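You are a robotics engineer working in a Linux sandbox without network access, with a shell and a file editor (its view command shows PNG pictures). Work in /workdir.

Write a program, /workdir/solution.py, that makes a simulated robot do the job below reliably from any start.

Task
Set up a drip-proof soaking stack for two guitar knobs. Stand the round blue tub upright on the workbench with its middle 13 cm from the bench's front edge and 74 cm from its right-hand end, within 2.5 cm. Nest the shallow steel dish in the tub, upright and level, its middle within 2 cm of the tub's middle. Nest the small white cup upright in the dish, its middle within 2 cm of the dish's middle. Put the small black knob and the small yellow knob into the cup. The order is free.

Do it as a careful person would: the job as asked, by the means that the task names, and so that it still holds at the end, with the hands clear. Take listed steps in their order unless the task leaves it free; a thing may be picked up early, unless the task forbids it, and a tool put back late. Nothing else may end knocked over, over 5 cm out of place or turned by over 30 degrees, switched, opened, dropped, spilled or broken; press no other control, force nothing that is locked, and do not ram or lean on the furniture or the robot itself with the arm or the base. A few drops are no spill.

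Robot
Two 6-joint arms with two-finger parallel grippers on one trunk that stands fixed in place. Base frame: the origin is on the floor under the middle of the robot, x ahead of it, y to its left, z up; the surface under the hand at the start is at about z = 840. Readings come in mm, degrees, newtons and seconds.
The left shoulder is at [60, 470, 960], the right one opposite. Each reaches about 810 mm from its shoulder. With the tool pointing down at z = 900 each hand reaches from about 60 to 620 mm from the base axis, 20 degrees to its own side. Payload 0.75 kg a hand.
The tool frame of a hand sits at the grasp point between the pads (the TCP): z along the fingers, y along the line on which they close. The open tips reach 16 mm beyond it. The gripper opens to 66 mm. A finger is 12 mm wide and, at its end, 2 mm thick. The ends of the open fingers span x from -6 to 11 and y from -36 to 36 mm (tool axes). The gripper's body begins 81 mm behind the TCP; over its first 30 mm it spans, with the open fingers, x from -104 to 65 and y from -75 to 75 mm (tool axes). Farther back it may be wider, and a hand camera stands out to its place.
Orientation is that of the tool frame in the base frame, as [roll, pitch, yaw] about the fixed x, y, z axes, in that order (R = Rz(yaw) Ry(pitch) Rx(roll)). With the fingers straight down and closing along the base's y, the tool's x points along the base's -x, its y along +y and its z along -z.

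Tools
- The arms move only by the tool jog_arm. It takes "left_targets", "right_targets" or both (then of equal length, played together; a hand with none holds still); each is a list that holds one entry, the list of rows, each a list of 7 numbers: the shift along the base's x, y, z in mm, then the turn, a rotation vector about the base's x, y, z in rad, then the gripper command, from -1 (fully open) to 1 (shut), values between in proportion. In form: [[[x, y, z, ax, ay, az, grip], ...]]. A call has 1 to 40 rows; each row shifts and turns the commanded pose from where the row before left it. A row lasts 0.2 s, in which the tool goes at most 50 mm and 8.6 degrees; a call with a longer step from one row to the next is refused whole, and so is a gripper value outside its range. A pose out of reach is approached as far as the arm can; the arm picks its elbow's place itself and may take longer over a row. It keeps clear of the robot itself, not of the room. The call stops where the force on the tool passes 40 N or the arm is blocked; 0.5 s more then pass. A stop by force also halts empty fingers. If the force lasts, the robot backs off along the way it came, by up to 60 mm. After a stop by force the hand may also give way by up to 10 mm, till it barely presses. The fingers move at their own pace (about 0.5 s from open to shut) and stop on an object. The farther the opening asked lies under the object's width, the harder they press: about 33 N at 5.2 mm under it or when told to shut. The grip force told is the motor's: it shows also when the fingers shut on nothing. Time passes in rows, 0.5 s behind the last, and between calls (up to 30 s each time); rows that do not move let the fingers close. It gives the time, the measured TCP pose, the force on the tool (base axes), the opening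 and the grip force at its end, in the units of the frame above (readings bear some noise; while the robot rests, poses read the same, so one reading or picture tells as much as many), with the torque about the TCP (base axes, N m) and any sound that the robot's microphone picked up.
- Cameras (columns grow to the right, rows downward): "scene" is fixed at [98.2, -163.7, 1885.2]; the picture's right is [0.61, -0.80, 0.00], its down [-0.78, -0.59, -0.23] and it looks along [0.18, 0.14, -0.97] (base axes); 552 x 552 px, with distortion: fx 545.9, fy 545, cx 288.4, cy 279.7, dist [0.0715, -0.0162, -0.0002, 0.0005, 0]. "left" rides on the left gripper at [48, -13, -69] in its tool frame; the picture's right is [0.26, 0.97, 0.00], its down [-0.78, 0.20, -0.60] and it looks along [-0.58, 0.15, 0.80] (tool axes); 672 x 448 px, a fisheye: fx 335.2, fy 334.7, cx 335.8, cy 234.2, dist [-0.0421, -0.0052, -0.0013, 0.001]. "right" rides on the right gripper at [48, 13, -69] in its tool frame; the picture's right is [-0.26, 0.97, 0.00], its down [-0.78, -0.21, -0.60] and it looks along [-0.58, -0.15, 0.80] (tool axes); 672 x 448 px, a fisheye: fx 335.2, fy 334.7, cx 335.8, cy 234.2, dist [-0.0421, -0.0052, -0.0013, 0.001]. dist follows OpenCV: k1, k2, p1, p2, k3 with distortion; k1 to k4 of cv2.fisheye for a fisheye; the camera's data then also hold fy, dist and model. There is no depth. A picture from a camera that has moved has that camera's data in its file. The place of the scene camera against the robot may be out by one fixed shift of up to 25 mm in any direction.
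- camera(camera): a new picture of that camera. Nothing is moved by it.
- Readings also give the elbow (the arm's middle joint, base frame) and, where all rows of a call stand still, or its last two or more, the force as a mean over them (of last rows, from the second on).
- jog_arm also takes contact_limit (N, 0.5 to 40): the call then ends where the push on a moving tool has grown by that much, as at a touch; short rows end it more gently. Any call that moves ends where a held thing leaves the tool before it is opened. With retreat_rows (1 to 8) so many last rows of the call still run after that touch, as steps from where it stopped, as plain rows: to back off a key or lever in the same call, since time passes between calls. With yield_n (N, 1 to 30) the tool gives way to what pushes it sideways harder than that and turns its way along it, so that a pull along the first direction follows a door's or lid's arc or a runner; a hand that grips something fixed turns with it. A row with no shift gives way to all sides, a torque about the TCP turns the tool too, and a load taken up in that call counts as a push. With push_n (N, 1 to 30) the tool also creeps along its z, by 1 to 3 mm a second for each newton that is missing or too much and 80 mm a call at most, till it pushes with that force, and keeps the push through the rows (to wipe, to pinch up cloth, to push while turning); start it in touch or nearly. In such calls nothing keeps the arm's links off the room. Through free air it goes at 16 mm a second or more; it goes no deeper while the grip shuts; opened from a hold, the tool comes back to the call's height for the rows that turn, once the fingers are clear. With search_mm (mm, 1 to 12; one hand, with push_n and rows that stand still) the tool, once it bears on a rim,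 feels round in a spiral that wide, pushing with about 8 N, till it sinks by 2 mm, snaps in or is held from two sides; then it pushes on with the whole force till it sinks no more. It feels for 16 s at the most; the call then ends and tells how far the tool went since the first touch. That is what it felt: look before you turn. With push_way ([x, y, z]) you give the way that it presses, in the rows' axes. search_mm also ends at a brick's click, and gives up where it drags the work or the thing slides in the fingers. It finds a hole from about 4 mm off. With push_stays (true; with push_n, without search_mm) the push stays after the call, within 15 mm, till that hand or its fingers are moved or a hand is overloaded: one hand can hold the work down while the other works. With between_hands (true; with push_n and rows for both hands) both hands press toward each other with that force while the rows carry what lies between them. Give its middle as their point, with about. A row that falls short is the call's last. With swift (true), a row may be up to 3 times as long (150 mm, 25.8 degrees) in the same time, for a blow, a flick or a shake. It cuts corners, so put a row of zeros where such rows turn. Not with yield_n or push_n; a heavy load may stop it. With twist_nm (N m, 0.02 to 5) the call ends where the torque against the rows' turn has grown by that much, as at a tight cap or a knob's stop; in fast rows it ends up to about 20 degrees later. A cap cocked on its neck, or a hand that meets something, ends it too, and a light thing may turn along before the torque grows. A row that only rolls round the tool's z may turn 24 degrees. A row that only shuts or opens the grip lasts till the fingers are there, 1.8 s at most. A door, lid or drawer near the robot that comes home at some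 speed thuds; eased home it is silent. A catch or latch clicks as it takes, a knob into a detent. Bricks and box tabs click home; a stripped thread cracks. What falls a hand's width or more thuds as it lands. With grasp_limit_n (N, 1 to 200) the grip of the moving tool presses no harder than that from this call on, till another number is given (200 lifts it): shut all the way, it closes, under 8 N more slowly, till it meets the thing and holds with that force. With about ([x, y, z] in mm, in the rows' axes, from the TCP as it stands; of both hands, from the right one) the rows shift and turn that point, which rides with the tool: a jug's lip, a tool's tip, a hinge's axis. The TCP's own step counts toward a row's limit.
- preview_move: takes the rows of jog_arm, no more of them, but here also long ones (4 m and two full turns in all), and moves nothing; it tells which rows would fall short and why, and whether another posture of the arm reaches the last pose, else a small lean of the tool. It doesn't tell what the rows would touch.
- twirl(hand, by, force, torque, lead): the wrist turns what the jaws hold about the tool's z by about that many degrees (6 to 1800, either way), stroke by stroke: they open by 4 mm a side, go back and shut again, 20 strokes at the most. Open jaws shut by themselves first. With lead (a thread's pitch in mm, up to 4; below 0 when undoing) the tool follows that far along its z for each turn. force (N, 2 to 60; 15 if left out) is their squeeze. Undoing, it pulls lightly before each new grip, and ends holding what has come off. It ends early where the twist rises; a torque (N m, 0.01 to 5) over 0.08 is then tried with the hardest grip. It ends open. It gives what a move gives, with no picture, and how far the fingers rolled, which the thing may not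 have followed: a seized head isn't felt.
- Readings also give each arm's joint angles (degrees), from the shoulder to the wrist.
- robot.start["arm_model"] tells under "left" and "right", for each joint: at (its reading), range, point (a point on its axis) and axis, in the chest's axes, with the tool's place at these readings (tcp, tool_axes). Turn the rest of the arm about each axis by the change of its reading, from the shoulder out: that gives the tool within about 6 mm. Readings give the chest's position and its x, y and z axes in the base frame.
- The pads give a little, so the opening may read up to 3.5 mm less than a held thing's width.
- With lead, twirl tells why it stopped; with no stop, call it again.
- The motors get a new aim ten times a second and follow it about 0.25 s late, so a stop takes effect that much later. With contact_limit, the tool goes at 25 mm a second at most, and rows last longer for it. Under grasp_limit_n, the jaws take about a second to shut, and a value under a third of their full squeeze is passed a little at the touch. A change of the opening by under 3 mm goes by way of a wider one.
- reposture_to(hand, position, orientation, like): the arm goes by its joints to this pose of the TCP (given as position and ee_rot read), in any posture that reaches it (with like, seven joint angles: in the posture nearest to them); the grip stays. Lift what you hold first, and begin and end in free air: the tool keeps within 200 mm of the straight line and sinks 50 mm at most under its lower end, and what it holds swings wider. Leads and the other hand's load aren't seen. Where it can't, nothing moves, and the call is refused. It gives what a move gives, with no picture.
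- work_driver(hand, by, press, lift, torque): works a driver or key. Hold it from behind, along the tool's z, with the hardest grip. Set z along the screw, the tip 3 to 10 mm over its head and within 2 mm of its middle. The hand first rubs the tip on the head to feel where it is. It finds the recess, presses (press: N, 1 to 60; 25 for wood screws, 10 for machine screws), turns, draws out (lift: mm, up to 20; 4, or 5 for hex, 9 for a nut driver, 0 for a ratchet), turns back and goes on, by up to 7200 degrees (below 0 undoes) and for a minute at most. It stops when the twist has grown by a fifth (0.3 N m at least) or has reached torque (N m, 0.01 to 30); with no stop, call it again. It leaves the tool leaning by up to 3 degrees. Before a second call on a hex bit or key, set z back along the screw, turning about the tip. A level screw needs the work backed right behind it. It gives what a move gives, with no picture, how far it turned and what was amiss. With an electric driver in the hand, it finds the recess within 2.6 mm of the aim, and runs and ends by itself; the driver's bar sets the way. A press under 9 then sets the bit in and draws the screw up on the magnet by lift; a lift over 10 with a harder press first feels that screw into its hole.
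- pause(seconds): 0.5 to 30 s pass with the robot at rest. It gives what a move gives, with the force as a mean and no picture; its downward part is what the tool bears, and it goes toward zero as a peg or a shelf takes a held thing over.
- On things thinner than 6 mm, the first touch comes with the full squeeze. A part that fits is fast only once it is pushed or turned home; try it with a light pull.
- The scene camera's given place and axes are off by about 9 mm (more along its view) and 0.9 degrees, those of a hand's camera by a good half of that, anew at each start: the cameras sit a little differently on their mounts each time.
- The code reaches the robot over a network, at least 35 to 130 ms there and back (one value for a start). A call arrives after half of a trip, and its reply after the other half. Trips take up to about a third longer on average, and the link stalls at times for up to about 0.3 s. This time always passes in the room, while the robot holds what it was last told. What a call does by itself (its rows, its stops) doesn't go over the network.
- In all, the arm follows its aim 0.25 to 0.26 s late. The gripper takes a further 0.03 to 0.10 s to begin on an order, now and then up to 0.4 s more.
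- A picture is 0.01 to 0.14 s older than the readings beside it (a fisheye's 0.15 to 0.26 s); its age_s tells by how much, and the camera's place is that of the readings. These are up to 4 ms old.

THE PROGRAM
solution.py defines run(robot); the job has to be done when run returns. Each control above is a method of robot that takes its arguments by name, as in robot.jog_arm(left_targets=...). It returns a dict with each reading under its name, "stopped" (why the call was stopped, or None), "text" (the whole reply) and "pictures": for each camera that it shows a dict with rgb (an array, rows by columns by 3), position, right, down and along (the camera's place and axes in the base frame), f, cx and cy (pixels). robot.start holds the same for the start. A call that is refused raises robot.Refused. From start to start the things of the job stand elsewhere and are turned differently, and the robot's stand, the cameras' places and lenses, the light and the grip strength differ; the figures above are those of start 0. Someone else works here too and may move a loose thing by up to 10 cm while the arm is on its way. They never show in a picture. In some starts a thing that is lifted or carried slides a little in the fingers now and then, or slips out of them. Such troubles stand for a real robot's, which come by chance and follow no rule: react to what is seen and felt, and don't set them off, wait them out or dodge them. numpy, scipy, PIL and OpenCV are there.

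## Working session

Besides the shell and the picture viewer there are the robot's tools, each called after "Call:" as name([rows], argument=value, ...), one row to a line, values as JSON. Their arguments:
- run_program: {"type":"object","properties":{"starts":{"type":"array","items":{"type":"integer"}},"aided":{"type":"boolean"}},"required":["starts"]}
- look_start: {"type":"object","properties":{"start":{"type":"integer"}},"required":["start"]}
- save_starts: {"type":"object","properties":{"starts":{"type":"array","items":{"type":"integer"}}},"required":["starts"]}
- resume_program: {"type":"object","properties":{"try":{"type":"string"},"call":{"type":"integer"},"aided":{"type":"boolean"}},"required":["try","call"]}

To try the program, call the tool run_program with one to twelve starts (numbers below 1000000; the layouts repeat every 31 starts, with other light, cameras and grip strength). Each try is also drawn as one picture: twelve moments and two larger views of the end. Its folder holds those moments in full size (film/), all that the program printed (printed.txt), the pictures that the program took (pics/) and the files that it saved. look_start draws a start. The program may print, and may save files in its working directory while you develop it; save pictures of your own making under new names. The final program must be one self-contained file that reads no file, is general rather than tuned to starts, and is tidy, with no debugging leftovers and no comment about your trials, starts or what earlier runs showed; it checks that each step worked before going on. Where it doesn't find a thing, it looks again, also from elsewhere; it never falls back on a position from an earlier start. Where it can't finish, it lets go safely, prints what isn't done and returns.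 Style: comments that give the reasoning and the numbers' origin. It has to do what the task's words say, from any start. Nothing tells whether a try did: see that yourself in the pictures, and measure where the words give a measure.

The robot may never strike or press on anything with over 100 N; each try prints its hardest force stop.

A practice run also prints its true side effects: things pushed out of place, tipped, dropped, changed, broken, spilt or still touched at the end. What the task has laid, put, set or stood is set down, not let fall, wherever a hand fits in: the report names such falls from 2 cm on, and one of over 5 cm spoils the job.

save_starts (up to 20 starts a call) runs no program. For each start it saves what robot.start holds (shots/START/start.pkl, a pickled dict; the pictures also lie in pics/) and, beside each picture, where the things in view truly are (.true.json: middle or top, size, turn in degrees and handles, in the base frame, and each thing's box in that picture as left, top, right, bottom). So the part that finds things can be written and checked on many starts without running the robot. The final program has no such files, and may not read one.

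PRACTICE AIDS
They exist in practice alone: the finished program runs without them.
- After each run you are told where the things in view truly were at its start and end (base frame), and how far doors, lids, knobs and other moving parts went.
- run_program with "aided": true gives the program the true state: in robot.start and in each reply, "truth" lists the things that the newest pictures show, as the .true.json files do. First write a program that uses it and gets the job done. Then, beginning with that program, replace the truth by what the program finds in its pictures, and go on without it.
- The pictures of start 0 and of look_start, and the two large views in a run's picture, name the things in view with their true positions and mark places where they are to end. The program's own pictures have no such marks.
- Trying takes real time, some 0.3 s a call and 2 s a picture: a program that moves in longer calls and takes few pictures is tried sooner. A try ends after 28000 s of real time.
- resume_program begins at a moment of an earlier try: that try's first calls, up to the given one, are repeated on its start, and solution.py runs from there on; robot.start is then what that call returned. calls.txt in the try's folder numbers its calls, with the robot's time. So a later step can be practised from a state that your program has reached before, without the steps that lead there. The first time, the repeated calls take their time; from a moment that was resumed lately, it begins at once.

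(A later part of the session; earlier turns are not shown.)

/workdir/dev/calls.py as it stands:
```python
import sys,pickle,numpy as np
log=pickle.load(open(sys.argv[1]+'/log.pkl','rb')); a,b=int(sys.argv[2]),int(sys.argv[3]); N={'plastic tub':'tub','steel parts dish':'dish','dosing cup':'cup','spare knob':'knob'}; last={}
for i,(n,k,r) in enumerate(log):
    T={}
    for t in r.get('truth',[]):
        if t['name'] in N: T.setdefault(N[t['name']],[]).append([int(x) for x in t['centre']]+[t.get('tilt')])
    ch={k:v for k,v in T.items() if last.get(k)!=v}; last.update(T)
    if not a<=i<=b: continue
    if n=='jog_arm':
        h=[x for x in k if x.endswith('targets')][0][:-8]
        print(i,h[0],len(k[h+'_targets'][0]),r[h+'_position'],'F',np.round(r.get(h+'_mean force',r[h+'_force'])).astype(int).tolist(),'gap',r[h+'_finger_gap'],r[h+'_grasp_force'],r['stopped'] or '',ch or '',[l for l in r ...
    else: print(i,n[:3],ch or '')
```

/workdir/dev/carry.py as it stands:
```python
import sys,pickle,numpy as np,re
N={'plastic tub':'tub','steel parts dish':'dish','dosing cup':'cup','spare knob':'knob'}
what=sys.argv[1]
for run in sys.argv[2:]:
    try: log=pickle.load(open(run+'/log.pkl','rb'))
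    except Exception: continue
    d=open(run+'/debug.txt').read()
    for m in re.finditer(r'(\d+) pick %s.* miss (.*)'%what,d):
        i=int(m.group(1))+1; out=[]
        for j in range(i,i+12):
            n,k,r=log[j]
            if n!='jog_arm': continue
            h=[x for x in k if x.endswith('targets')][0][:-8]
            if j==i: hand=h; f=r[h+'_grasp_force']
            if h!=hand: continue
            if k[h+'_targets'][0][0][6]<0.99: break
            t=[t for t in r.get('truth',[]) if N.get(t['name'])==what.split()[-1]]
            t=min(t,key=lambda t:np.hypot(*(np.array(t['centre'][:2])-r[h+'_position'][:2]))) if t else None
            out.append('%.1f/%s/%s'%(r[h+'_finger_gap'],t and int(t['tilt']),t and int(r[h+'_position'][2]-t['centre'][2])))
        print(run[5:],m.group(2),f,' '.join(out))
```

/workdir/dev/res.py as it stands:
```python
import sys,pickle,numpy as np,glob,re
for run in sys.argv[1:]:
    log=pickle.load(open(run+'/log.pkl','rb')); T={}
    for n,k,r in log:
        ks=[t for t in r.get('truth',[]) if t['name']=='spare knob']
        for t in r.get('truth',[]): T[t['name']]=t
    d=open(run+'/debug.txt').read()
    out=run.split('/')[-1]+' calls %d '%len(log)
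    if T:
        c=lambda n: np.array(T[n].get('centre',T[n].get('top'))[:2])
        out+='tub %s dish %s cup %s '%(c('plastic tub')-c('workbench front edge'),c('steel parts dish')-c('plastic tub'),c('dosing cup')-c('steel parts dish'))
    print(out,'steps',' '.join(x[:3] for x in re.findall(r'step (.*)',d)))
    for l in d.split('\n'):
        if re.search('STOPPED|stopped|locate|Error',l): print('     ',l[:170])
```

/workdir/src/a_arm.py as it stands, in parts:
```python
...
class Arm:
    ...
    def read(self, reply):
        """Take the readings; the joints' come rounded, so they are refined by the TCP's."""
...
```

Call:
run_program(starts=[116,117,118,119,120,121,122,123,124,125,126,144], aided=true)

```text
start 116: the program ran to its end; ended at 306 s after 125 calls; force stops 0; side effects: none; picture: runs/015_start116/film.png
truly, at the start (base frame, mm): plastic tub middle [395.0, 162.0, 875.0], turned -73.0 degrees; workbench front edge top [375.0, -20.0, 840.0], turned -90.0 degrees; steel parts dish middle [425.0, -220.0, 852.0], turned -90.0 degrees; floor tub top [395.0, 162.0, 844.0], turned -73.0 degrees; dosing cup middle [330.0, -202.0, 868.0], turned 168.0 degrees; parts dish top [425.0, -220.0, 844.0], turned -90.0 degrees; spare knob middle [264.0, -257.0, 846.0], turned 110.0 degrees; spare knob middle [434.0, -327.0, 846.0], turned 94.0 degrees; masking tape scrap middle [570.0, 455.0, 841.0]; spare fretboard middle [570.0, -260.0, 843.0], turned -88.0 degrees; cross screwdriver middle [570.0, 300.0, 852.0], turned -86.0 degrees; masking tape scrap middle [645.0, 445.0, 841.0]; fret file middle [638.0, -430.0, 845.0], turned -86.0 degrees; wiring jig middle [690.0, 315.0, 860.0], turned -90.0 degrees; polish tin middle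 [590.0, 180.0, 850.0], turned -90.0 degrees; job card middle [685.0, -240.0, 840.0]
truly, at the end (base frame, mm): plastic tub middle [369.0, -29.0, 875.0], turned -95.0 degrees; workbench front edge top [375.0, -20.0, 840.0], turned -90.0 degrees; steel parts dish middle [368.0, -30.0, 856.0], turned -64.0 degrees; floor tub top [369.0, -29.0, 844.0], turned -95.0 degrees; dosing cup middle [368.0, -29.0, 876.0], turned -179.0 degrees; parts dish top [368.0, -30.0, 848.0], turned -64.0 degrees; spare knob middle [369.0, -29.0, 871.0], turned 130.0 degrees; masking tape scrap middle [570.0, 455.0, 841.0]; pliers middle [572.0, -600.0, 848.0], turned -100.0 degrees; cross screwdriver middle [570.0, 300.0, 852.0], turned -86.0 degrees; spare fretboard middle [570.0, -260.0, 843.0], turned -88.0 degrees; fret file middle [638.0, -430.0, 845.0], turned -86.0 degrees; masking tape scrap middle [645.0, 445.0, 841.0]
truly, parts that move: ground wire turns from 0 (shut) to 12 (open) degrees: 3.9 at the start, 3.9 to 3.9 on the way, 3.9 at the end; top tool cabinet drawer slides from 0 (shut) to 365 (open) mm: 0 at the start, 0 to 0 on the way, 0 at the end; second tool cabinet drawer slides from 0 (shut) to 365 (open) mm: 0 at the start, 0 to 0 on the way, 0 at the end
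cpu 77 s

start 117: the program ran to its end; ended at 351 s after 139 calls; force stops 0; side effects: none; picture: runs/015_start117/film.png
truly, at the start (base frame, mm): plastic tub middle [277.0, 97.0, 875.0], turned -90.0 degrees; workbench front edge top [325.0, -20.0, 840.0], turned -90.0 degrees; steel parts dish middle [409.0, -215.0, 852.0], turned -6.0 degrees; floor tub top [277.0, 97.0, 844.0], turned -90.0 degrees; dosing cup middle [245.0, -202.0, 868.0], turned 132.0 degrees; parts dish top [409.0, -215.0, 844.0], turned -6.0 degrees; spare knob middle [372.0, -429.0, 846.0], turned -21.0 degrees; spare knob middle [288.0, -347.0, 846.0], turned 13.0 degrees; masking tape scrap middle [520.0, 455.0, 841.0]; cross screwdriver middle [520.0, 300.0, 852.0], turned -86.0 degrees; spare fretboard middle [520.0, -260.0, 843.0], turned -88.0 degrees; masking tape scrap middle [595.0, 445.0, 841.0]
truly, at the end (base frame, mm): plastic tub middle [334.0, -27.0, 875.0], turned -108.0 degrees; workbench front edge top [325.0, -20.0, 840.0], turned -90.0 degrees; steel parts dish middle [333.0, -24.0, 856.0], turned 19.0 degrees; floor tub top [334.0, -27.0, 844.0], turned -108.0 degrees; dosing cup middle [334.0, -23.0, 876.0], turned 135.0 degrees; parts dish top [333.0, -24.0, 848.0], turned 19.0 degrees; spare knob middle [333.0, -18.0, 871.0], turned 50.0 degrees; spare knob middle [333.0, -26.0, 858.0], turned 42.0 degrees; masking tape scrap middle [520.0, 455.0, 841.0]; pliers middle [522.0, -600.0, 848.0], turned -100.0 degrees; cross screwdriver middle [520.0, 300.0, 852.0], turned -86.0 degrees; fret file middle [588.0, -430.0, 845.0], turned -86.0 degrees; wire clipping middle [574.0, 370.0, 841.0], turned -70.0 degrees; masking tape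 scrap middle [595.0, 445.0, 841.0]; spare fretboard middle [520.0, -260.0, 843.0], turned -88.0 degrees; wire clipping middle [569.0, 324.0, 841.0], turned -115.0 degrees
truly, parts that move: ground wire turns from 0 (shut) to 12 (open) degrees: 3.9 at the start, 3.9 to 3.9 on the way, 3.9 at the end
the tub slipped out of the fingers
cpu 97 s

start 118: the program ran to its end; ended at 323 s after 127 calls; force stops 0; side effects: none; picture: runs/015_start118/film.png
truly, at the start (base frame, mm): plastic tub middle [372.0, 288.0, 875.0], turned 174.0 degrees; workbench front edge top [325.0, -20.0, 840.0], turned -90.0 degrees; steel parts dish middle [383.0, -227.0, 852.0], turned 10.0 degrees; floor tub top [372.0, 288.0, 844.0], turned 174.0 degrees; dosing cup middle [231.0, -239.0, 868.0], turned -66.0 degrees; parts dish top [383.0, -227.0, 844.0], turned 10.0 degrees; spare knob middle [255.0, -307.0, 846.0], turned 165.0 degrees; spare knob middle [216.0, -379.0, 846.0], turned 160.0 degrees; masking tape scrap middle [520.0, 455.0, 841.0]; cross screwdriver middle [520.0, 300.0, 852.0], turned -86.0 degrees; masking tape scrap middle [595.0, 445.0, 841.0]; spare fretboard middle [520.0, -260.0, 843.0], turned -88.0 degrees; wiring jig middle [640.0, 315.0, 860.0], turned -90.0 degrees; fret file middle [588.0, -430.0, 845.0], turned -86.0 degrees; polish tin middle [540.0, 180.0, 850.0], turned -90.0 degrees; job card middle [635.0, -240.0, 840.0]
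truly, at the end (base frame, mm): plastic tub middle [319.0, -27.0, 875.0], turned 138.0 degrees; workbench front edge top [325.0, -20.0, 840.0], turned -90.0 degrees; steel parts dish middle [321.0, -26.0, 856.0], turned 32.0 degrees; floor tub top [319.0, -27.0, 844.0], turned 138.0 degrees; dosing cup middle [320.0, -26.0, 876.0], turned -60.0 degrees; parts dish top [321.0, -26.0, 848.0], turned 32.0 degrees; spare knob middle [324.0, -27.0, 871.0], turned 124.0 degrees; spare knob middle [321.0, -24.0, 858.0], turned -170.0 degrees; masking tape scrap middle [520.0, 455.0, 841.0]; pliers middle [522.0, -600.0, 848.0], turned -100.0 degrees; cross screwdriver middle [520.0, 300.0, 852.0], turned -86.0 degrees; fret file middle [588.0, -430.0, 845.0], turned -86.0 degrees; spare fretboard middle [520.0, -260.0, 843.0], turned -88.0 degrees; masking tape scrap middle [595.0, 445.0, 841.0]; rubber stamp middle [670.0, -370.0, 879.0], turned -90.0 degrees; wiring jig middle [640.0, 315.0, 860.0], turned -90.0 degrees
truly, parts that move: ground wire turns from 0 (shut) to 12 (open) degrees: 3.9 at the start, 3.9 to 3.9 on the way, 3.9 at the end; second tool cabinet drawer slides from 0 (shut) to 365 (open) mm: 0 at the start, 0 to 0 on the way, 0 at the end; top tool cabinet drawer slides from 0 (shut) to 365 (open) mm: 0 at the start, 0 to 0 on the way, 0 at the end
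cpu 87 s

start 119: the program ran to its end; ended at 384 s after 157 calls; force stops 0; side effects: none; picture: runs/015_start119/film.png
truly, at the start (base frame, mm): plastic tub middle [312.0, 247.0, 875.0], turned 4.0 degrees; workbench front edge top [325.0, -70.0, 840.0], turned -90.0 degrees; steel parts dish middle [381.0, -281.0, 852.0], turned 166.0 degrees; floor tub top [312.0, 247.0, 844.0], turned 4.0 degrees; dosing cup middle [263.0, -367.0, 868.0], turned -135.0 degrees; parts dish top [381.0, -281.0, 844.0], turned 166.0 degrees; spare knob middle [404.0, -411.0, 846.0], turned -82.0 degrees; spare knob middle [277.0, -474.0, 846.0], turned -86.0 degrees; masking tape scrap middle [520.0, 405.0, 841.0]; masking tape scrap middle [595.0, 395.0, 841.0]; spare fretboard middle [520.0, -310.0, 843.0], turned -88.0 degrees; wire clipping middle [574.0, 320.0, 841.0], turned -70.0 degrees; cross screwdriver middle [520.0, 250.0, 852.0], turned -86.0 degrees; fret file middle [588.0, -480.0, 845.0], turned -86.0 degrees; wire clipping middle [574.0, 221.0, 841.0], turned 70.0 degrees; wiring jig middle [640.0, 265.0, 860.0], turned -90.0 degrees
truly, at the end (base frame, mm): plastic tub middle [325.0, -71.0, 875.0], turned 1.0 degrees; workbench front edge top [325.0, -70.0, 840.0], turned -90.0 degrees; steel parts dish middle [323.0, -69.0, 856.0], turned -163.0 degrees; floor tub top [325.0, -71.0, 844.0], turned 1.0 degrees; dosing cup middle [324.0, -68.0, 876.0], turned -105.0 degrees; parts dish top [323.0, -69.0, 848.0], turned -163.0 degrees; spare knob middle [323.0, -66.0, 871.0], turned -35.0 degrees; masking tape scrap middle [520.0, 405.0, 841.0]; spare fretboard middle [520.0, -310.0, 843.0], turned -88.0 degrees; pliers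 middle [522.0, -650.0, 848.0], turned -100.0 degrees; fret file middle [588.0, -480.0, 845.0], turned -86.0 degrees; cross screwdriver middle [520.0, 250.0, 852.0], turned -86.0 degrees; masking tape scrap middle [595.0, 395.0, 841.0]; rubber stamp middle [670.0, -420.0, 879.0], turned -90.0 degrees; job card middle [635.0, -290.0, 840.0]; ink pad middle [700.0, -540.0, 848.0], turned -90.0 degrees
truly, parts that move: ground wire turns from 0 (shut) to 12 (open) degrees: 3.9 at the start, 3.9 to 3.9 on the way, 3.9 at the end
the fingers closed on nothing where the tub was
cpu 95 s

start 120: the program ran to its end; ended at 386 s after 158 calls; force stops 0; side effects: none; picture: runs/015_start120/film.png
truly, at the start (base frame, mm): plastic tub middle [292.0, 81.0, 875.0], turned -83.0 degrees; workbench front edge top [325.0, -20.0, 840.0], turned -90.0 degrees; steel parts dish middle [368.0, -243.0, 852.0], turned -88.0 degrees; floor tub top [292.0, 81.0, 844.0], turned -83.0 degrees; dosing cup middle [230.0, -260.0, 868.0], turned 79.0 degrees; parts dish top [368.0, -243.0, 844.0], turned -88.0 degrees; spare knob middle [411.0, -347.0, 846.0], turned -10.0 degrees; spare knob middle [292.0, -434.0, 846.0], turned -135.0 degrees; masking tape scrap middle [520.0, 455.0, 841.0]; cross screwdriver middle [520.0, 300.0, 852.0], turned -86.0 degrees; masking tape scrap middle [595.0, 445.0, 841.0]; spare fretboard middle [520.0, -260.0, 843.0], turned -88.0 degrees; wire clipping middle [574.0, 271.0, 841.0], turned 70.0 degrees; wiring jig middle [640.0, 315.0, 860.0], turned -90.0 degrees; fret file middle [588.0, -430.0, 845.0], turned -86.0 degrees; polish tin middle [540.0, 180.0, 850.0], turned -90.0 degrees
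truly, at the end (base frame, mm): plastic tub middle [333.0, -27.0, 875.0], turned -82.0 degrees; workbench front edge top [325.0, -20.0, 840.0], turned -90.0 degrees; steel parts dish middle [331.0, -28.0, 856.0], turned -62.0 degrees; floor tub top [333.0, -27.0, 844.0], turned -82.0 degrees; dosing cup middle [333.0, -27.0, 876.0], turned 86.0 degrees; parts dish top [331.0, -28.0, 848.0], turned -62.0 degrees; spare knob middle [333.0, -26.0, 871.0], turned 28.0 degrees; spare knob middle [331.0, -26.0, 858.0], turned -86.0 degrees; masking tape scrap middle [520.0, 455.0, 841.0]; pliers middle [522.0, -600.0, 848.0], turned -100.0 degrees; cross screwdriver middle [520.0, 300.0, 852.0], turned -86.0 degrees; fret file middle [588.0, -430.0, 845.0], turned -86.0 degrees; wire clipping middle [574.0, 370.0, 841.0], turned -70.0 degrees; masking tape scrap middle [595.0, 445.0, 841.0]; spare fretboard middle [520.0, -260.0, 843.0], turned -88.0 degrees; wire clipping middle [574.0, 271.0, 841.0], turned 70.0 degrees
truly, parts that move: ground wire turns from 0 (shut) to 12 (open) degrees: 3.9 at the start, 3.9 to 3.9 on the way, 3.9 at the end
the fingers closed on nothing where the tub was
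cpu 92 s

start 121: the program ran to its end; ended at 315 s after 123 calls; force stops 0; side effects: none; picture: runs/015_start121/film.png
truly, at the start (base frame, mm): plastic tub middle [346.0, 101.0, 875.0], turned 88.0 degrees; workbench front edge top [375.0, -70.0, 840.0], turned -90.0 degrees; steel parts dish middle [437.0, -311.0, 852.0], turned -104.0 degrees; floor tub top [346.0, 101.0, 844.0], turned 88.0 degrees; dosing cup middle [282.0, -253.0, 868.0], turned 106.0 degrees; parts dish top [437.0, -311.0, 844.0], turned -104.0 degrees; spare knob middle [427.0, -497.0, 846.0], turned -27.0 degrees; spare knob middle [373.0, -413.0, 846.0], turned 62.0 degrees; masking tape scrap middle [570.0, 405.0, 841.0]; pliers middle [572.0, -650.0, 848.0], turned -100.0 degrees; spare fretboard middle [570.0, -310.0, 843.0], turned -88.0 degrees; fret file middle [638.0, -480.0, 845.0], turned -86.0 degrees
truly, at the end (base frame, mm): plastic tub middle [376.0, -73.0, 875.0], turned 81.0 degrees; workbench front edge top [375.0, -70.0, 840.0], turned -90.0 degrees; steel parts dish middle [375.0, -73.0, 856.0], turned -74.0 degrees; floor tub top [376.0, -73.0, 844.0], turned 81.0 degrees; dosing cup middle [375.0, -73.0, 876.0], turned 112.0 degrees; parts dish top [375.0, -73.0, 848.0], turned -74.0 degrees; spare knob middle [380.0, -77.0, 871.0], turned 25.0 degrees; masking tape scrap middle [570.0, 405.0, 841.0]; spare fretboard middle [570.0, -310.0, 843.0], turned -88.0 degrees; pliers middle [572.0, -650.0, 848.0], turned -100.0 degrees; fret file middle [638.0, -480.0, 845.0], turned -86.0 degrees; cross screwdriver middle [570.0, 250.0, 852.0], turned -86.0 degrees; masking tape scrap middle [645.0, 395.0, 841.0]
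truly, parts that move: top tool cabinet drawer slides from 0 (shut) to 365 (open) mm: 0 at the start, 0 to 0 on the way, 0 at the end; ground wire turns from 0 (shut) to 12 (open) degrees: 3.9 at the start, 3.9 to 3.9 on the way, 3.9 at the end; second tool cabinet drawer slides from 0 (shut) to 365 (open) mm: 0 at the start, 0 to 0 on the way, 0 at the end
cpu 81 s

start 122: the program ran to its end; ended at 321 s after 125 calls; force stops 0; side effects: none; picture: runs/015_start122/film.png
truly, at the start (base frame, mm): plastic tub middle [306.0, 289.0, 875.0], turned 10.0 degrees; workbench front edge top [325.0, -20.0, 840.0], turned -90.0 degrees; steel parts dish middle [382.0, -215.0, 852.0], turned 10.0 degrees; floor tub top [306.0, 289.0, 844.0], turned 10.0 degrees; dosing cup middle [247.0, -248.0, 868.0], turned 32.0 degrees; parts dish top [382.0, -215.0, 844.0], turned 10.0 degrees; spare knob middle [378.0, -342.0, 846.0], turned -34.0 degrees; spare knob middle [236.0, -419.0, 846.0], turned -131.0 degrees; felt polishing pad middle [560.0, 100.0, 863.0], turned -90.0 degrees; spare fretboard middle [520.0, -260.0, 843.0], turned -88.0 degrees; fret file middle [588.0, -430.0, 845.0], turned -86.0 degrees; polish tin middle [540.0, 180.0, 850.0], turned -90.0 degrees; pliers middle [522.0, -600.0, 848.0], turned -100.0 degrees; fret brush middle [615.0, 10.0, 857.0], turned -20.0 degrees; string winder middle [602.0, -79.0, 848.0], turned -65.0 degrees; used potentiometer middle [602.0, 133.0, 854.0], turned -60.0 degrees
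truly, at the end (base frame, mm): plastic tub middle [322.0, -22.0, 875.0], turned 2.0 degrees; workbench front edge top [325.0, -20.0, 840.0], turned -90.0 degrees; steel parts dish middle [323.0, -23.0, 856.0], turned 28.0 degrees; floor tub top [322.0, -22.0, 844.0], turned 2.0 degrees; dosing cup middle [324.0, -22.0, 876.0], turned 42.0 degrees; parts dish top [323.0, -23.0, 848.0], turned 28.0 degrees; spare knob middle [320.0, -24.0, 871.0], turned 3.0 degrees; spare knob middle [323.0, -21.0, 858.0], turned -88.0 degrees; masking tape scrap middle [520.0, 455.0, 841.0]; pliers middle [522.0, -600.0, 848.0], turned -100.0 degrees; cross screwdriver middle [520.0, 300.0, 852.0], turned -86.0 degrees; fret file middle [588.0, -430.0, 845.0], turned -86.0 degrees; masking tape scrap middle [595.0, 445.0, 841.0]; spare fretboard middle [520.0, -260.0, 843.0], turned -88.0 degrees; ground wire middle [647.0, 314.0, 886.0], turned to 3.9 degrees (shut 0.0, open 12.0); rubber stamp middle [670.0, -370.0, 879.0], turned -90.0 degrees
truly, parts that move: ground wire turns from 0 (shut) to 12 (open) degrees: 3.9 at the start, 3.9 to 3.9 on the way, 3.9 at the end
cpu 86 s

start 123: the program ran to its end; ended at 392 s after 157 calls; force stops 0; side effects: none; picture: runs/015_start123/film.png
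truly, at the start (base frame, mm): plastic tub middle [387.0, 278.0, 875.0], turned 17.0 degrees; workbench front edge top [375.0, -70.0, 840.0], turned -90.0 degrees; steel parts dish middle [443.0, -320.0, 852.0], turned 2.0 degrees; floor tub top [387.0, 278.0, 844.0], turned 17.0 degrees; dosing cup middle [334.0, -332.0, 868.0], turned 83.0 degrees; parts dish top [443.0, -320.0, 844.0], turned 2.0 degrees; spare knob middle [277.0, -367.0, 846.0], turned 122.0 degrees; spare knob middle [276.0, -445.0, 846.0], turned -150.0 degrees; masking tape scrap middle [570.0, 405.0, 841.0]; masking tape scrap middle [645.0, 395.0, 841.0]; cross screwdriver middle [570.0, 250.0, 852.0], turned -86.0 degrees; spare fretboard middle [570.0, -310.0, 843.0], turned -88.0 degrees
truly, at the end (base frame, mm): plastic tub middle [373.0, -70.0, 875.0], turned -21.0 degrees; workbench front edge top [375.0, -70.0, 840.0], turned -90.0 degrees; steel parts dish middle [374.0, -70.0, 856.0], turned 28.0 degrees; floor tub top [373.0, -70.0, 844.0], turned -21.0 degrees; dosing cup middle [374.0, -70.0, 876.0], turned 108.0 degrees; parts dish top [374.0, -70.0, 848.0], turned 28.0 degrees; spare knob middle [374.0, -68.0, 871.0], turned 148.0 degrees; masking tape scrap middle [570.0, 405.0, 841.0]; spare fretboard middle [570.0, -310.0, 843.0], turned -88.0 degrees; pliers middle [572.0, -650.0, 848.0], turned -100.0 degrees; fret file middle [638.0, -480.0, 845.0], turned -86.0 degrees; cross screwdriver middle [570.0, 250.0, 852.0], turned -86.0 degrees; masking tape scrap middle [645.0, 395.0, 841.0]
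truly, parts that move: top tool cabinet drawer slides from 0 (shut) to 365 (open) mm: 0 at the start, 0 to 0 on the way, 0 at the end; ground wire turns from 0 (shut) to 12 (open) degrees: 3.9 at the start, 3.9 to 3.9 on the way, 3.9 at the end; second tool cabinet drawer slides from 0 (shut) to 365 (open) mm: 0 at the start, 0 to 0 on the way, 0 at the end; cleaner start button slides from 0 (shut) to 2 (open) mm: -0 at the start, -0 to -0 on the way, -0 at the end
the fingers closed on nothing where the dish was
cpu 88 s

start 124: the program ran to its end; ended at 358 s after 145 calls; force stops 0; side effects: none; picture: runs/015_start124/film.png
truly, at the start (base frame, mm): plastic tub middle [367.0, 184.0, 875.0], turned 10.0 degrees; workbench front edge top [375.0, -20.0, 840.0], turned -90.0 degrees; steel parts dish middle [400.0, -209.0, 852.0], turned 90.0 degrees; floor tub top [367.0, 184.0, 844.0], turned 10.0 degrees; dosing cup middle [296.0, -217.0, 868.0], turned -165.0 degrees; parts dish top [400.0, -209.0, 844.0], turned 90.0 degrees; spare knob middle [395.0, -342.0, 846.0], turned 71.0 degrees; spare knob middle [360.0, -423.0, 846.0], turned -113.0 degrees; felt polishing pad middle [610.0, 100.0, 863.0], turned -90.0 degrees; spare fretboard middle [570.0, -260.0, 843.0], turned -88.0 degrees; polish tin middle [590.0, 180.0, 850.0], turned -90.0 degrees; fret brush middle [665.0, 10.0, 857.0], turned -20.0 degrees; string winder middle [652.0, -79.0, 848.0], turned -65.0 degrees; used potentiometer middle [652.0, 133.0, 854.0], turned -60.0 degrees
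truly, at the end (base frame, mm): plastic tub middle [378.0, -20.0, 875.0], turned 7.0 degrees; workbench front edge top [375.0, -20.0, 840.0], turned -90.0 degrees; steel parts dish middle [374.0, -18.0, 856.0], turned 93.0 degrees; floor tub top [378.0, -20.0, 844.0], turned 7.0 degrees; dosing cup middle [375.0, -17.0, 876.0], turned -157.0 degrees; parts dish top [374.0, -18.0, 848.0], turned 93.0 degrees; spare knob middle [374.0, -19.0, 871.0], turned 106.0 degrees; spare knob middle [375.0, -15.0, 858.0], turned -67.0 degrees; masking tape scrap middle [570.0, 455.0, 841.0]; pliers middle [572.0, -600.0, 848.0], turned -100.0 degrees; cross screwdriver middle [570.0, 300.0, 852.0], turned -86.0 degrees; fret file middle [638.0, -430.0, 845.0], turned -86.0 degrees; spare fretboard middle [570.0, -260.0, 843.0], turned -88.0 degrees; masking tape scrap middle [645.0, 445.0, 841.0]
truly, parts that move: ground wire turns from 0 (shut) to 12 (open) degrees: 3.9 at the start, 3.9 to 3.9 on the way, 3.9 at the end
the fingers closed on nothing where the tub was
cpu 78 s

start 125: the program ran to its end; ended at 333 s after 132 calls; force stops 0; side effects: none; picture: runs/015_start125/film.png
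truly, at the start (base frame, mm): plastic tub middle [367.0, 304.0, 875.0], turned -77.0 degrees; workbench front edge top [325.0, -20.0, 840.0], turned -90.0 degrees; steel parts dish middle [364.0, -211.0, 852.0], turned 0.0 degrees; floor tub top [367.0, 304.0, 844.0], turned -77.0 degrees; dosing cup middle [248.0, -249.0, 868.0], turned 172.0 degrees; parts dish top [364.0, -211.0, 844.0], turned 0.0 degrees; spare knob middle [279.0, -191.0, 846.0], turned -28.0 degrees; spare knob middle [370.0, -370.0, 846.0], turned -74.0 degrees; spare fretboard middle [520.0, -260.0, 843.0], turned -88.0 degrees; felt polishing pad middle [560.0, 100.0, 863.0], turned -90.0 degrees; polish tin middle [540.0, 180.0, 850.0], turned -90.0 degrees; fret file middle [588.0, -430.0, 845.0], turned -86.0 degrees; fret brush middle [615.0, 10.0, 857.0], turned -20.0 degrees; string winder middle [602.0, -79.0, 848.0], turned -65.0 degrees; used potentiometer middle [602.0, 133.0, 854.0], turned -60.0 degrees; job card middle [635.0, -240.0, 840.0]
truly, at the end (base frame, mm): plastic tub middle [336.0, -17.0, 875.0], turned -102.0 degrees; workbench front edge top [325.0, -20.0, 840.0], turned -90.0 degrees; steel parts dish middle [337.0, -20.0, 856.0], turned -6.0 degrees; floor tub top [336.0, -17.0, 844.0], turned -102.0 degrees; dosing cup middle [336.0, -18.0, 876.0], turned 180.0 degrees; parts dish top [337.0, -20.0, 848.0], turned -6.0 degrees; spare knob middle [334.0, -18.0, 871.0], turned 0.0 degrees; masking tape scrap middle [520.0, 455.0, 841.0]; pliers middle [522.0, -600.0, 848.0], turned -100.0 degrees; cross screwdriver middle [520.0, 300.0, 852.0], turned -86.0 degrees; fret file middle [588.0, -430.0, 845.0], turned -86.0 degrees; masking tape scrap middle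 [595.0, 445.0, 841.0]; spare fretboard middle [520.0, -260.0, 843.0], turned -88.0 degrees; wire clipping middle [574.0, 271.0, 841.0], turned 70.0 degrees; ground wire middle [647.0, 314.0, 886.0], turned to 3.9 degrees (shut 0.0, open 12.0); wiring jig middle [640.0, 315.0, 860.0], turned -90.0 degrees
truly, parts that move: ground wire turns from 0 (shut) to 12 (open) degrees: 3.9 at the start, 3.9 to 3.9 on the way, 3.9 at the end; second tool cabinet drawer slides from 0 (shut) to 365 (open) mm: 0 at the start, 0 to 0 on the way, 0 at the end
the black knob is not where it was
cpu 90 s

start 126: the program ran to its end; ended at 324 s after 124 calls; force stops 0; side effects: none; picture: runs/015_start126/film.png
truly, at the start (base frame, mm): plastic tub middle [362.0, 387.0, 875.0], turned -84.0 degrees; workbench front edge top [375.0, 30.0, 840.0], turned -90.0 degrees; steel parts dish middle [443.0, -177.0, 852.0], turned -123.0 degrees; floor tub top [362.0, 387.0, 844.0], turned -84.0 degrees; dosing cup middle [279.0, -256.0, 868.0], turned 79.0 degrees; parts dish top [443.0, -177.0, 844.0], turned -123.0 degrees; spare knob middle [416.0, -302.0, 846.0], turned 157.0 degrees; spare knob middle [310.0, -362.0, 846.0], turned -157.0 degrees; masking tape scrap middle [570.0, 505.0, 841.0]; spare fretboard middle [570.0, -210.0, 843.0], turned -88.0 degrees; masking tape scrap middle [645.0, 495.0, 841.0]; spring cavity cover middle [730.0, 825.0, 965.0], turned -104.0 degrees; cross screwdriver middle [570.0, 350.0, 852.0], turned -86.0 degrees; string winder middle [652.0, -29.0, 848.0], turned -65.0 degrees; fret file middle [638.0, -380.0, 845.0], turned -86.0 degrees
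truly, at the end (base frame, mm): plastic tub middle [378.0, 33.0, 875.0], turned -119.0 degrees; workbench front edge top [375.0, 30.0, 840.0], turned -90.0 degrees; steel parts dish middle [381.0, 30.0, 856.0], turned -109.0 degrees; floor tub top [378.0, 33.0, 844.0], turned -119.0 degrees; dosing cup middle [381.0, 32.0, 876.0], turned 91.0 degrees; parts dish top [381.0, 30.0, 848.0], turned -109.0 degrees; pliers middle [572.0, -550.0, 848.0], turned -100.0 degrees; masking tape scrap middle [570.0, 505.0, 841.0]; cross screwdriver middle [570.0, 350.0, 852.0], turned -86.0 degrees; wire clipping middle [624.0, 420.0, 841.0], turned -70.0 degrees; wire clipping middle [619.0, 374.0, 841.0], turned -115.0 degrees; masking tape scrap middle [645.0, 495.0, 841.0]; fret file middle [638.0, -380.0, 845.0], turned -86.0 degrees; wire clipping middle [624.0, 321.0, 841.0], turned 70.0 degrees; spare fretboard middle [570.0, -210.0, 843.0], turned -88.0 degrees; polish tin middle [590.0, 230.0, 850.0], turned -90.0 degrees
truly, parts that move: ground wire turns from 0 (shut) to 12 (open) degrees: 3.9 at the start, 3.9 to 3.9 on the way, 3.9 at the end; top tool cabinet drawer slides from 0 (shut) to 365 (open) mm: 0 at the start, 0 to 0 on the way, 0 at the end; second tool cabinet drawer slides from 0 (shut) to 365 (open) mm: 0 at the start, 0 to 0 on the way, 0 at the end
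cpu 75 s

start 144: the program ran to its end; ended at 318 s after 129 calls; force stops 0; side effects: none; picture: runs/015_start144/film.png
truly, at the start (base frame, mm): plastic tub middle [332.0, 125.0, 875.0], turned 79.0 degrees; workbench front edge top [325.0, -20.0, 840.0], turned -90.0 degrees; steel parts dish middle [393.0, -226.0, 852.0], turned 25.0 degrees; floor tub top [332.0, 125.0, 844.0], turned 79.0 degrees; dosing cup middle [241.0, -245.0, 868.0], turned -135.0 degrees; parts dish top [393.0, -226.0, 844.0], turned 25.0 degrees; spare knob middle [317.0, -412.0, 846.0], turned 26.0 degrees; spare knob middle [212.0, -313.0, 846.0], turned 87.0 degrees; masking tape scrap middle [520.0, 455.0, 841.0]; cross screwdriver middle [520.0, 300.0, 852.0], turned -86.0 degrees; spare fretboard middle [520.0, -260.0, 843.0], turned -88.0 degrees; masking tape scrap middle [595.0, 445.0, 841.0]; wire clipping middle [569.0, 324.0, 841.0], turned -115.0 degrees
truly, at the end (base frame, mm): plastic tub middle [331.0, -18.0, 875.0], turned 72.0 degrees; workbench front edge top [325.0, -20.0, 840.0], turned -90.0 degrees; steel parts dish middle [329.0, -19.0, 856.0], turned 47.0 degrees; floor tub top [331.0, -18.0, 844.0], turned 72.0 degrees; dosing cup middle [328.0, -19.0, 876.0], turned -127.0 degrees; parts dish top [329.0, -19.0, 848.0], turned 47.0 degrees; spare knob middle [327.0, -17.0, 871.0], turned 74.0 degrees; masking tape scrap middle [520.0, 455.0, 841.0]; pliers middle [522.0, -600.0, 848.0], turned -100.0 degrees; cross screwdriver middle [520.0, 300.0, 852.0], turned -86.0 degrees; fret file middle [588.0, -430.0, 845.0], turned -86.0 degrees; masking tape scrap middle [595.0, 445.0, 841.0]; spare fretboard middle [520.0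, -260.0, 843.0], turned -88.0 degrees; ground wire middle [647.0, 314.0, 886.0], turned to 3.9 degrees (shut 0.0, open 12.0); rubber stamp middle [670.0, -370.0, 879.0], turned -90.0 degrees; wiring jig middle [640.0, 315.0, 860.0], turned -90.0 degrees
truly, parts that move: top tool cabinet drawer slides from 0 (shut) to 365 (open) mm: 0 at the start, 0 to 0 on the way, 0 at the end; ground wire turns from 0 (shut) to 12 (open) degrees: 3.9 at the start, 3.9 to 3.9 on the way, 3.9 at the end; second tool cabinet drawer slides from 0 (shut) to 365 (open) mm: 0 at the start, 0 to 0 on the way, 0 at the end
the cup has been moved
cpu 89 s
```

```bash
cd /workdir && python3 - <<'E'
p='dev/res.py'; s=open(p).read()
s=s.replace("""        ks=[t for t in r.get('truth',[]) if t['name']=='spare knob']
""","""        ks=[t for t in r.get('truth',[]) if t['name']=='spare knob'] or ks
""").replace("T={}\n","T={}; ks=[]\n")
s=s.replace("    print(out,","    if T: out+='knobs %s '%[(int(np.hypot(*(np.array(t['centre'][:2])-c('dosing cup')))),int(t['centre'][2])) for t in ks]\n    print(out,")
open(p,'w').write(s)
E
python3 dev/res.py runs/015_* | cut -c1-170; python3 dev/calls.py runs/015_start117 22 36 | cut -c1-170;  python3 dev/carry.py tub runs/015_* runs/013_* | cut -c1-150
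```

```text
015_start116 calls 126 tub [-6. -9.] dish [-1. -1.] cup [0. 1.] knobs [(1, 871), (1, 858)]  steps tub bla yel dis cup
015_start117 calls 140 tub [ 9. -7.] dish [-1.  3.] cup [1. 1.] knobs [(5, 871), (3, 858)]  steps tub tub bla yel dis cup
       30 STOPPED the tub slipped out of the fingers
       31 [stopped: stopped in row 1 (right hand): the held thing left the tool; the commanded pose is now the measured one]
       33 locate tub [279.6  95.9 840. ]
015_start118 calls 128 tub [-6. -7.] dish [2. 1.] cup [-1.  0.] knobs [(4, 871), (2, 858)]  steps tub bla yel dis cup
015_start119 calls 158 tub [ 0. -1.] dish [-2.  2.] cup [1. 1.] knobs [(2, 871), (2, 858)]  steps tub tub tub bla yel dis cup
       27 STOPPED the fingers closed on nothing where the tub was
       30 locate tub [310.1 249.6 840. ]
015_start120 calls 159 tub [ 8. -7.] dish [-2. -1.] cup [2. 1.] knobs [(1, 871), (2, 858)]  steps tub tub tub bla yel dis cup
       47 STOPPED the fingers closed on nothing where the tub was
       50 locate tub [313.6 -18.5 840. ]
015_start121 calls 124 tub [ 1. -3.] dish [-1.  0.] cup [0. 0.] knobs [(6, 871), (2, 858)]  steps tub bla yel dis cup
015_start122 calls 126 tub [-3. -2.] dish [ 1. -1.] cup [1. 1.] knobs [(4, 871), (1, 858)]  steps tub bla yel dis cup
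015_start123 calls 158 tub [-2.  0.] dish [1. 0.] cup [0. 0.] knobs [(2, 871), (2, 858)]  steps tub bla yel tub dis dis cup
      110 STOPPED the fingers closed on nothing where the dish was
      113 locate dish [ 440. -322.  840.]
015_start124 calls 146 tub [3. 0.] dish [-4.  2.] cup [1. 1.] knobs [(2, 871), (2, 858)]  steps tub tub bla yel dis cup
       30 STOPPED the fingers closed on nothing where the tub was
       33 locate tub [368.1 183.7 840. ]
015_start125 calls 133 tub [11.  3.] dish [ 1. -3.] cup [-1.  2.] knobs [(2, 871), (1, 858)]  steps tub bla bla yel dis cup
       44 STOPPED the black knob is not where it was
       45 locate black knob [ 370.7 -368.   840. ]
015_start126 calls 125 tub [3. 3.] dish [ 3. -3.] cup [0. 2.] knobs [(5, 871), (1, 858)]  steps tub bla yel dis cup
015_start144 calls 130 tub [6. 2.] dish [-2. -1.] cup [-1.  0.] knobs [(2, 871), (2, 858)]  steps tub bla yel dis cup cup
      106 STOPPED the cup has been moved
22 r 12 [259.7, 14.9, 989.4] F [-6, -18, -6] gap 65.9 0.1   
23 cam 
24 r 3 [260.0, 15.1, 989.7] F [-5, -14, -3] gap 39.9 0.0   
25 r 8 [237.5, 0.6, 935.5] F [7, 19, 0] gap 39.9 0.1   
26 r 10 [239.4, 10.4, 894.2] F [0, 4, 6] gap 39.9 0.1   
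27 r 3 [240.2, 10.6, 893.2] F [1, 4, 6] gap 39.9 0.1   
28 r 3 [240.5, 9.8, 891.7] F [-1, 0, 5] gap 2.1 19.9  {'tub': [[288, 91, 880, 3]]} 
29 r 7 [240.6, 9.1, 911.0] F [0, 0, -9] gap 2.1 20.0  {'tub': [[288, 90, 899, 3]]} 
30 r 5 [240.9, 9.9, 929.6] F [0, -1, -9] gap 0.0 15.7  {'tub': [[278, 101, 875, 0]]} 
31 r 3 [241.1, 10.3, 930.0] F [0, 0, -8] gap 0.0 15.6 stopped in row 1 (right hand): the held thing left the tool; the commanded pose is now the measured one  
32 r 3 [241.4, 9.8, 930.0] F [0, -2, -1] gap 30.3 0.0   
33 r 5 [240.7, 7.9, 943.1] F [0, -2, -8] gap 30.3 0.0   
34 r 6 [241.1, 8.6, 975.7] F [0, -1, -9] gap 66.2 0.0   
35 r 35 [321.0, -472.8, 1080.8] F [-10, 1, -9] gap 66.2 0.1   
36 l 23 [219.3, 111.4, 1091.2] F [-6, 14, -9] gap 65.9 0.1   
015_start116 [-0.5 -0.9  0. ] 25.1 2.3/3/15 2.3/2/17 2.3/2/16 2.3/2/20 2.3/2/19 2.3/2/20 2.3/2/19
015_start117 [0.  0.4 0.2] 19.9 2.1/3/11 2.1/3/12 0.0/0/54 0.0/0/55
015_start117 [0.7 0.1 0.1] 20.2 2.1/2/15 2.1/1/16 2.1/1/16 2.1/2/16 2.1/1/17
015_start118 [-0.6 -0.2  0.5] 31.8 3.5/2/16 3.5/3/14 3.5/3/15 3.5/3/15 3.5/3/14 3.5/2/15 3.5/2/16
015_start119 [-0.3 -0.3 -0.5] 26.0 0.0/0/17 0.0/0/17
015_start119 [-0.1  1.2 -0.8] 32.5 2.1/2/15 2.1/2/14 2.1/2/15 2.1/3/14 2.1/2/15
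015_start119 [-0.5  0.5 -1.1] 33.5 1.9/1/15 1.9/2/14 1.9/2/13 1.9/2/14 1.9/2/14 1.9/2/14 1.9/2/15
015_start120 [ 0.1  0.9 -2.2] 26.0 2.3/2/18 2.3/1/19 2.3/1/19 2.3/2/19 2.3/1/18
015_start120 [ 0.1  0.9 -0.1] 20.5 0.0/0/23 0.0/0/23
015_start120 [-0.7 -0.   0.5] 26.1 2.2/2/20 2.2/1/21 2.2/1/22 2.2/2/21 2.2/2/21 2.2/1/22
015_start121 [-0.3 -0.2 -0.1] 32.7 2.4/1/17 2.4/1/16 2.4/1/16 2.4/2/15 2.4/2/16 2.4/2/15
015_start122 [ 0.2 -0.1 -0.5] 33.4 2.1/2/17 2.1/2/18 2.1/2/18 2.1/2/17 2.1/2/15 2.1/2/16
015_start123 [ 0.4 -0.1  0.5] 33.0 2.1/4/15 2.1/3/16 2.1/3/16 2.2/4/15 2.1/4/15 2.1/4/15 2.1/4/15
015_start123 [-0.2  0.6 -0.3] 33.0 2.4/2/17 2.4/1/19 2.4/1/18 2.4/2/16 2.4/2/16 2.4/2/17
015_start124 [ 0.6 -0.2  1.2] 25.5 0.0/0/22 0.0/0/22
015_start124 [ 0.3 -0.1  1.1] 33.1 1.8/2/18 1.8/2/19 1.8/2/19 1.8/2/19 1.8/2/19
015_start125 [-0.7  1.2 -0.6] 32.8 2.6/2/16 2.5/1/17 2.5/2/17 2.6/2/16 2.6/1/16 2.5/2/15
015_start126 [ 0.3  0.3 -1.4] 22.7 2.2/2/16 2.2/2/16 2.3/2/16 2.3/2/18 2.3/1/19 2.3/2/17
015_start144 [-0.4 -1.1 -0.6] 31.1 3.2/1/20 3.2/1/19 3.2/1/20 3.2/2/18 3.2/2/19
013_start100 [-0.2 -1.2 -0.7] 32.7 2.0/2/16 2.0/2/16 2.0/2/16 2.0/2/16 2.0/2/16
013_start100 [0.1 0.6 0.1] 33.7 2.4/2/17 2.4/1/17 2.4/1/17 2.4/2/17 2.4/2/16 2.4/2/17
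013_start101 [-0.3  1.   0.2] 32.9 3.3/2/18 3.3/2/17 3.3/2/19 3.3/2/19 3.3/2/19 3.3/2/19
013_start102 [-0.7  0.7 -0.5] 24.6 0.0/0/18 0.0/0/41 0.0/0/41
013_start102 [ 0.2 -0.5 -1.1] 31.9 2.3/1/15 2.3/2/14 2.3/2/14 2.3/2/14 2.3/2/14
013_start103 [-0.7 -0.5  0.3] 29.4 2.1/1/20 2.1/2/20 2.1/2/20 2.1/2/21 2.1/1/21
013_start104 [ 0.3 -0.4 -0.2] 24.1 3.3/3/16 2.8/3/17 2.8/3/16 2.2/4/15 2.2/3/15 2.2/3/15 2.4/4/13
013_start104 [ 0.3  0.1 -0.8] 24.0 2.4/1/16 2.3/1/17 2.3/1/17 2.3/1/19 2.3/2/18 2.3/2/19 2.3/2/18 2.3/2/18
013_start105 [-0.4  0.6 -0.7] 33.3 3.6/1/20 3.6/2/20 3.6/1/20 3.6/2/20 3.6/2/18
013_start106 [ 0.  -0.1 -0.1] 30.4 2.0/2/18 2.0/2/19 2.0/2/19 2.0/2/18 2.0/2/18
013_start107 [ 0.1  0.2 -0.5] 26.1 0.0/0/19 0.0/0/39 0.0/0/40
013_start107 [-0.6  1.   0.1] 32.6 2.2/2/16 2.2/2/16 2.2/1/17 2.2/2/16 2.2/2/16 2.2/3/15 2.2/2/16
013_start108 [-0.6 -0.1 -0.6] 25.9 0.1/0/18 0.1/0/41 0.1/0/41
013_start108 [-1.1  0.1  0.7] 32.4 3.8/1/22 3.8/2/22 3.8/2/22 3.8/1/22 3.6/2/21
013_start109 [-0.1  1.1 -1.1] 25.4 2.2/2/17 2.2/1/19 2.2/1/19 2.2/2/19 2.2/2/19
013_start110 [-0.8 -0.   0.2] 29.9 3.2/3/16 3.2/3/16 3.2/3/16 3.2/3/14 3.2/3/14 3.2/3/14
013_start111 [-0.8  0.2 -0.2] 25.9 0.0/0/20 0.0/0/42 0.0/0/42
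013_start111 [ 0.3  0.7 -0.5] 32.9 1.9/1/21 1.9/1/21 1.9/1/22 1.9/2/19 1.9/1/20
```

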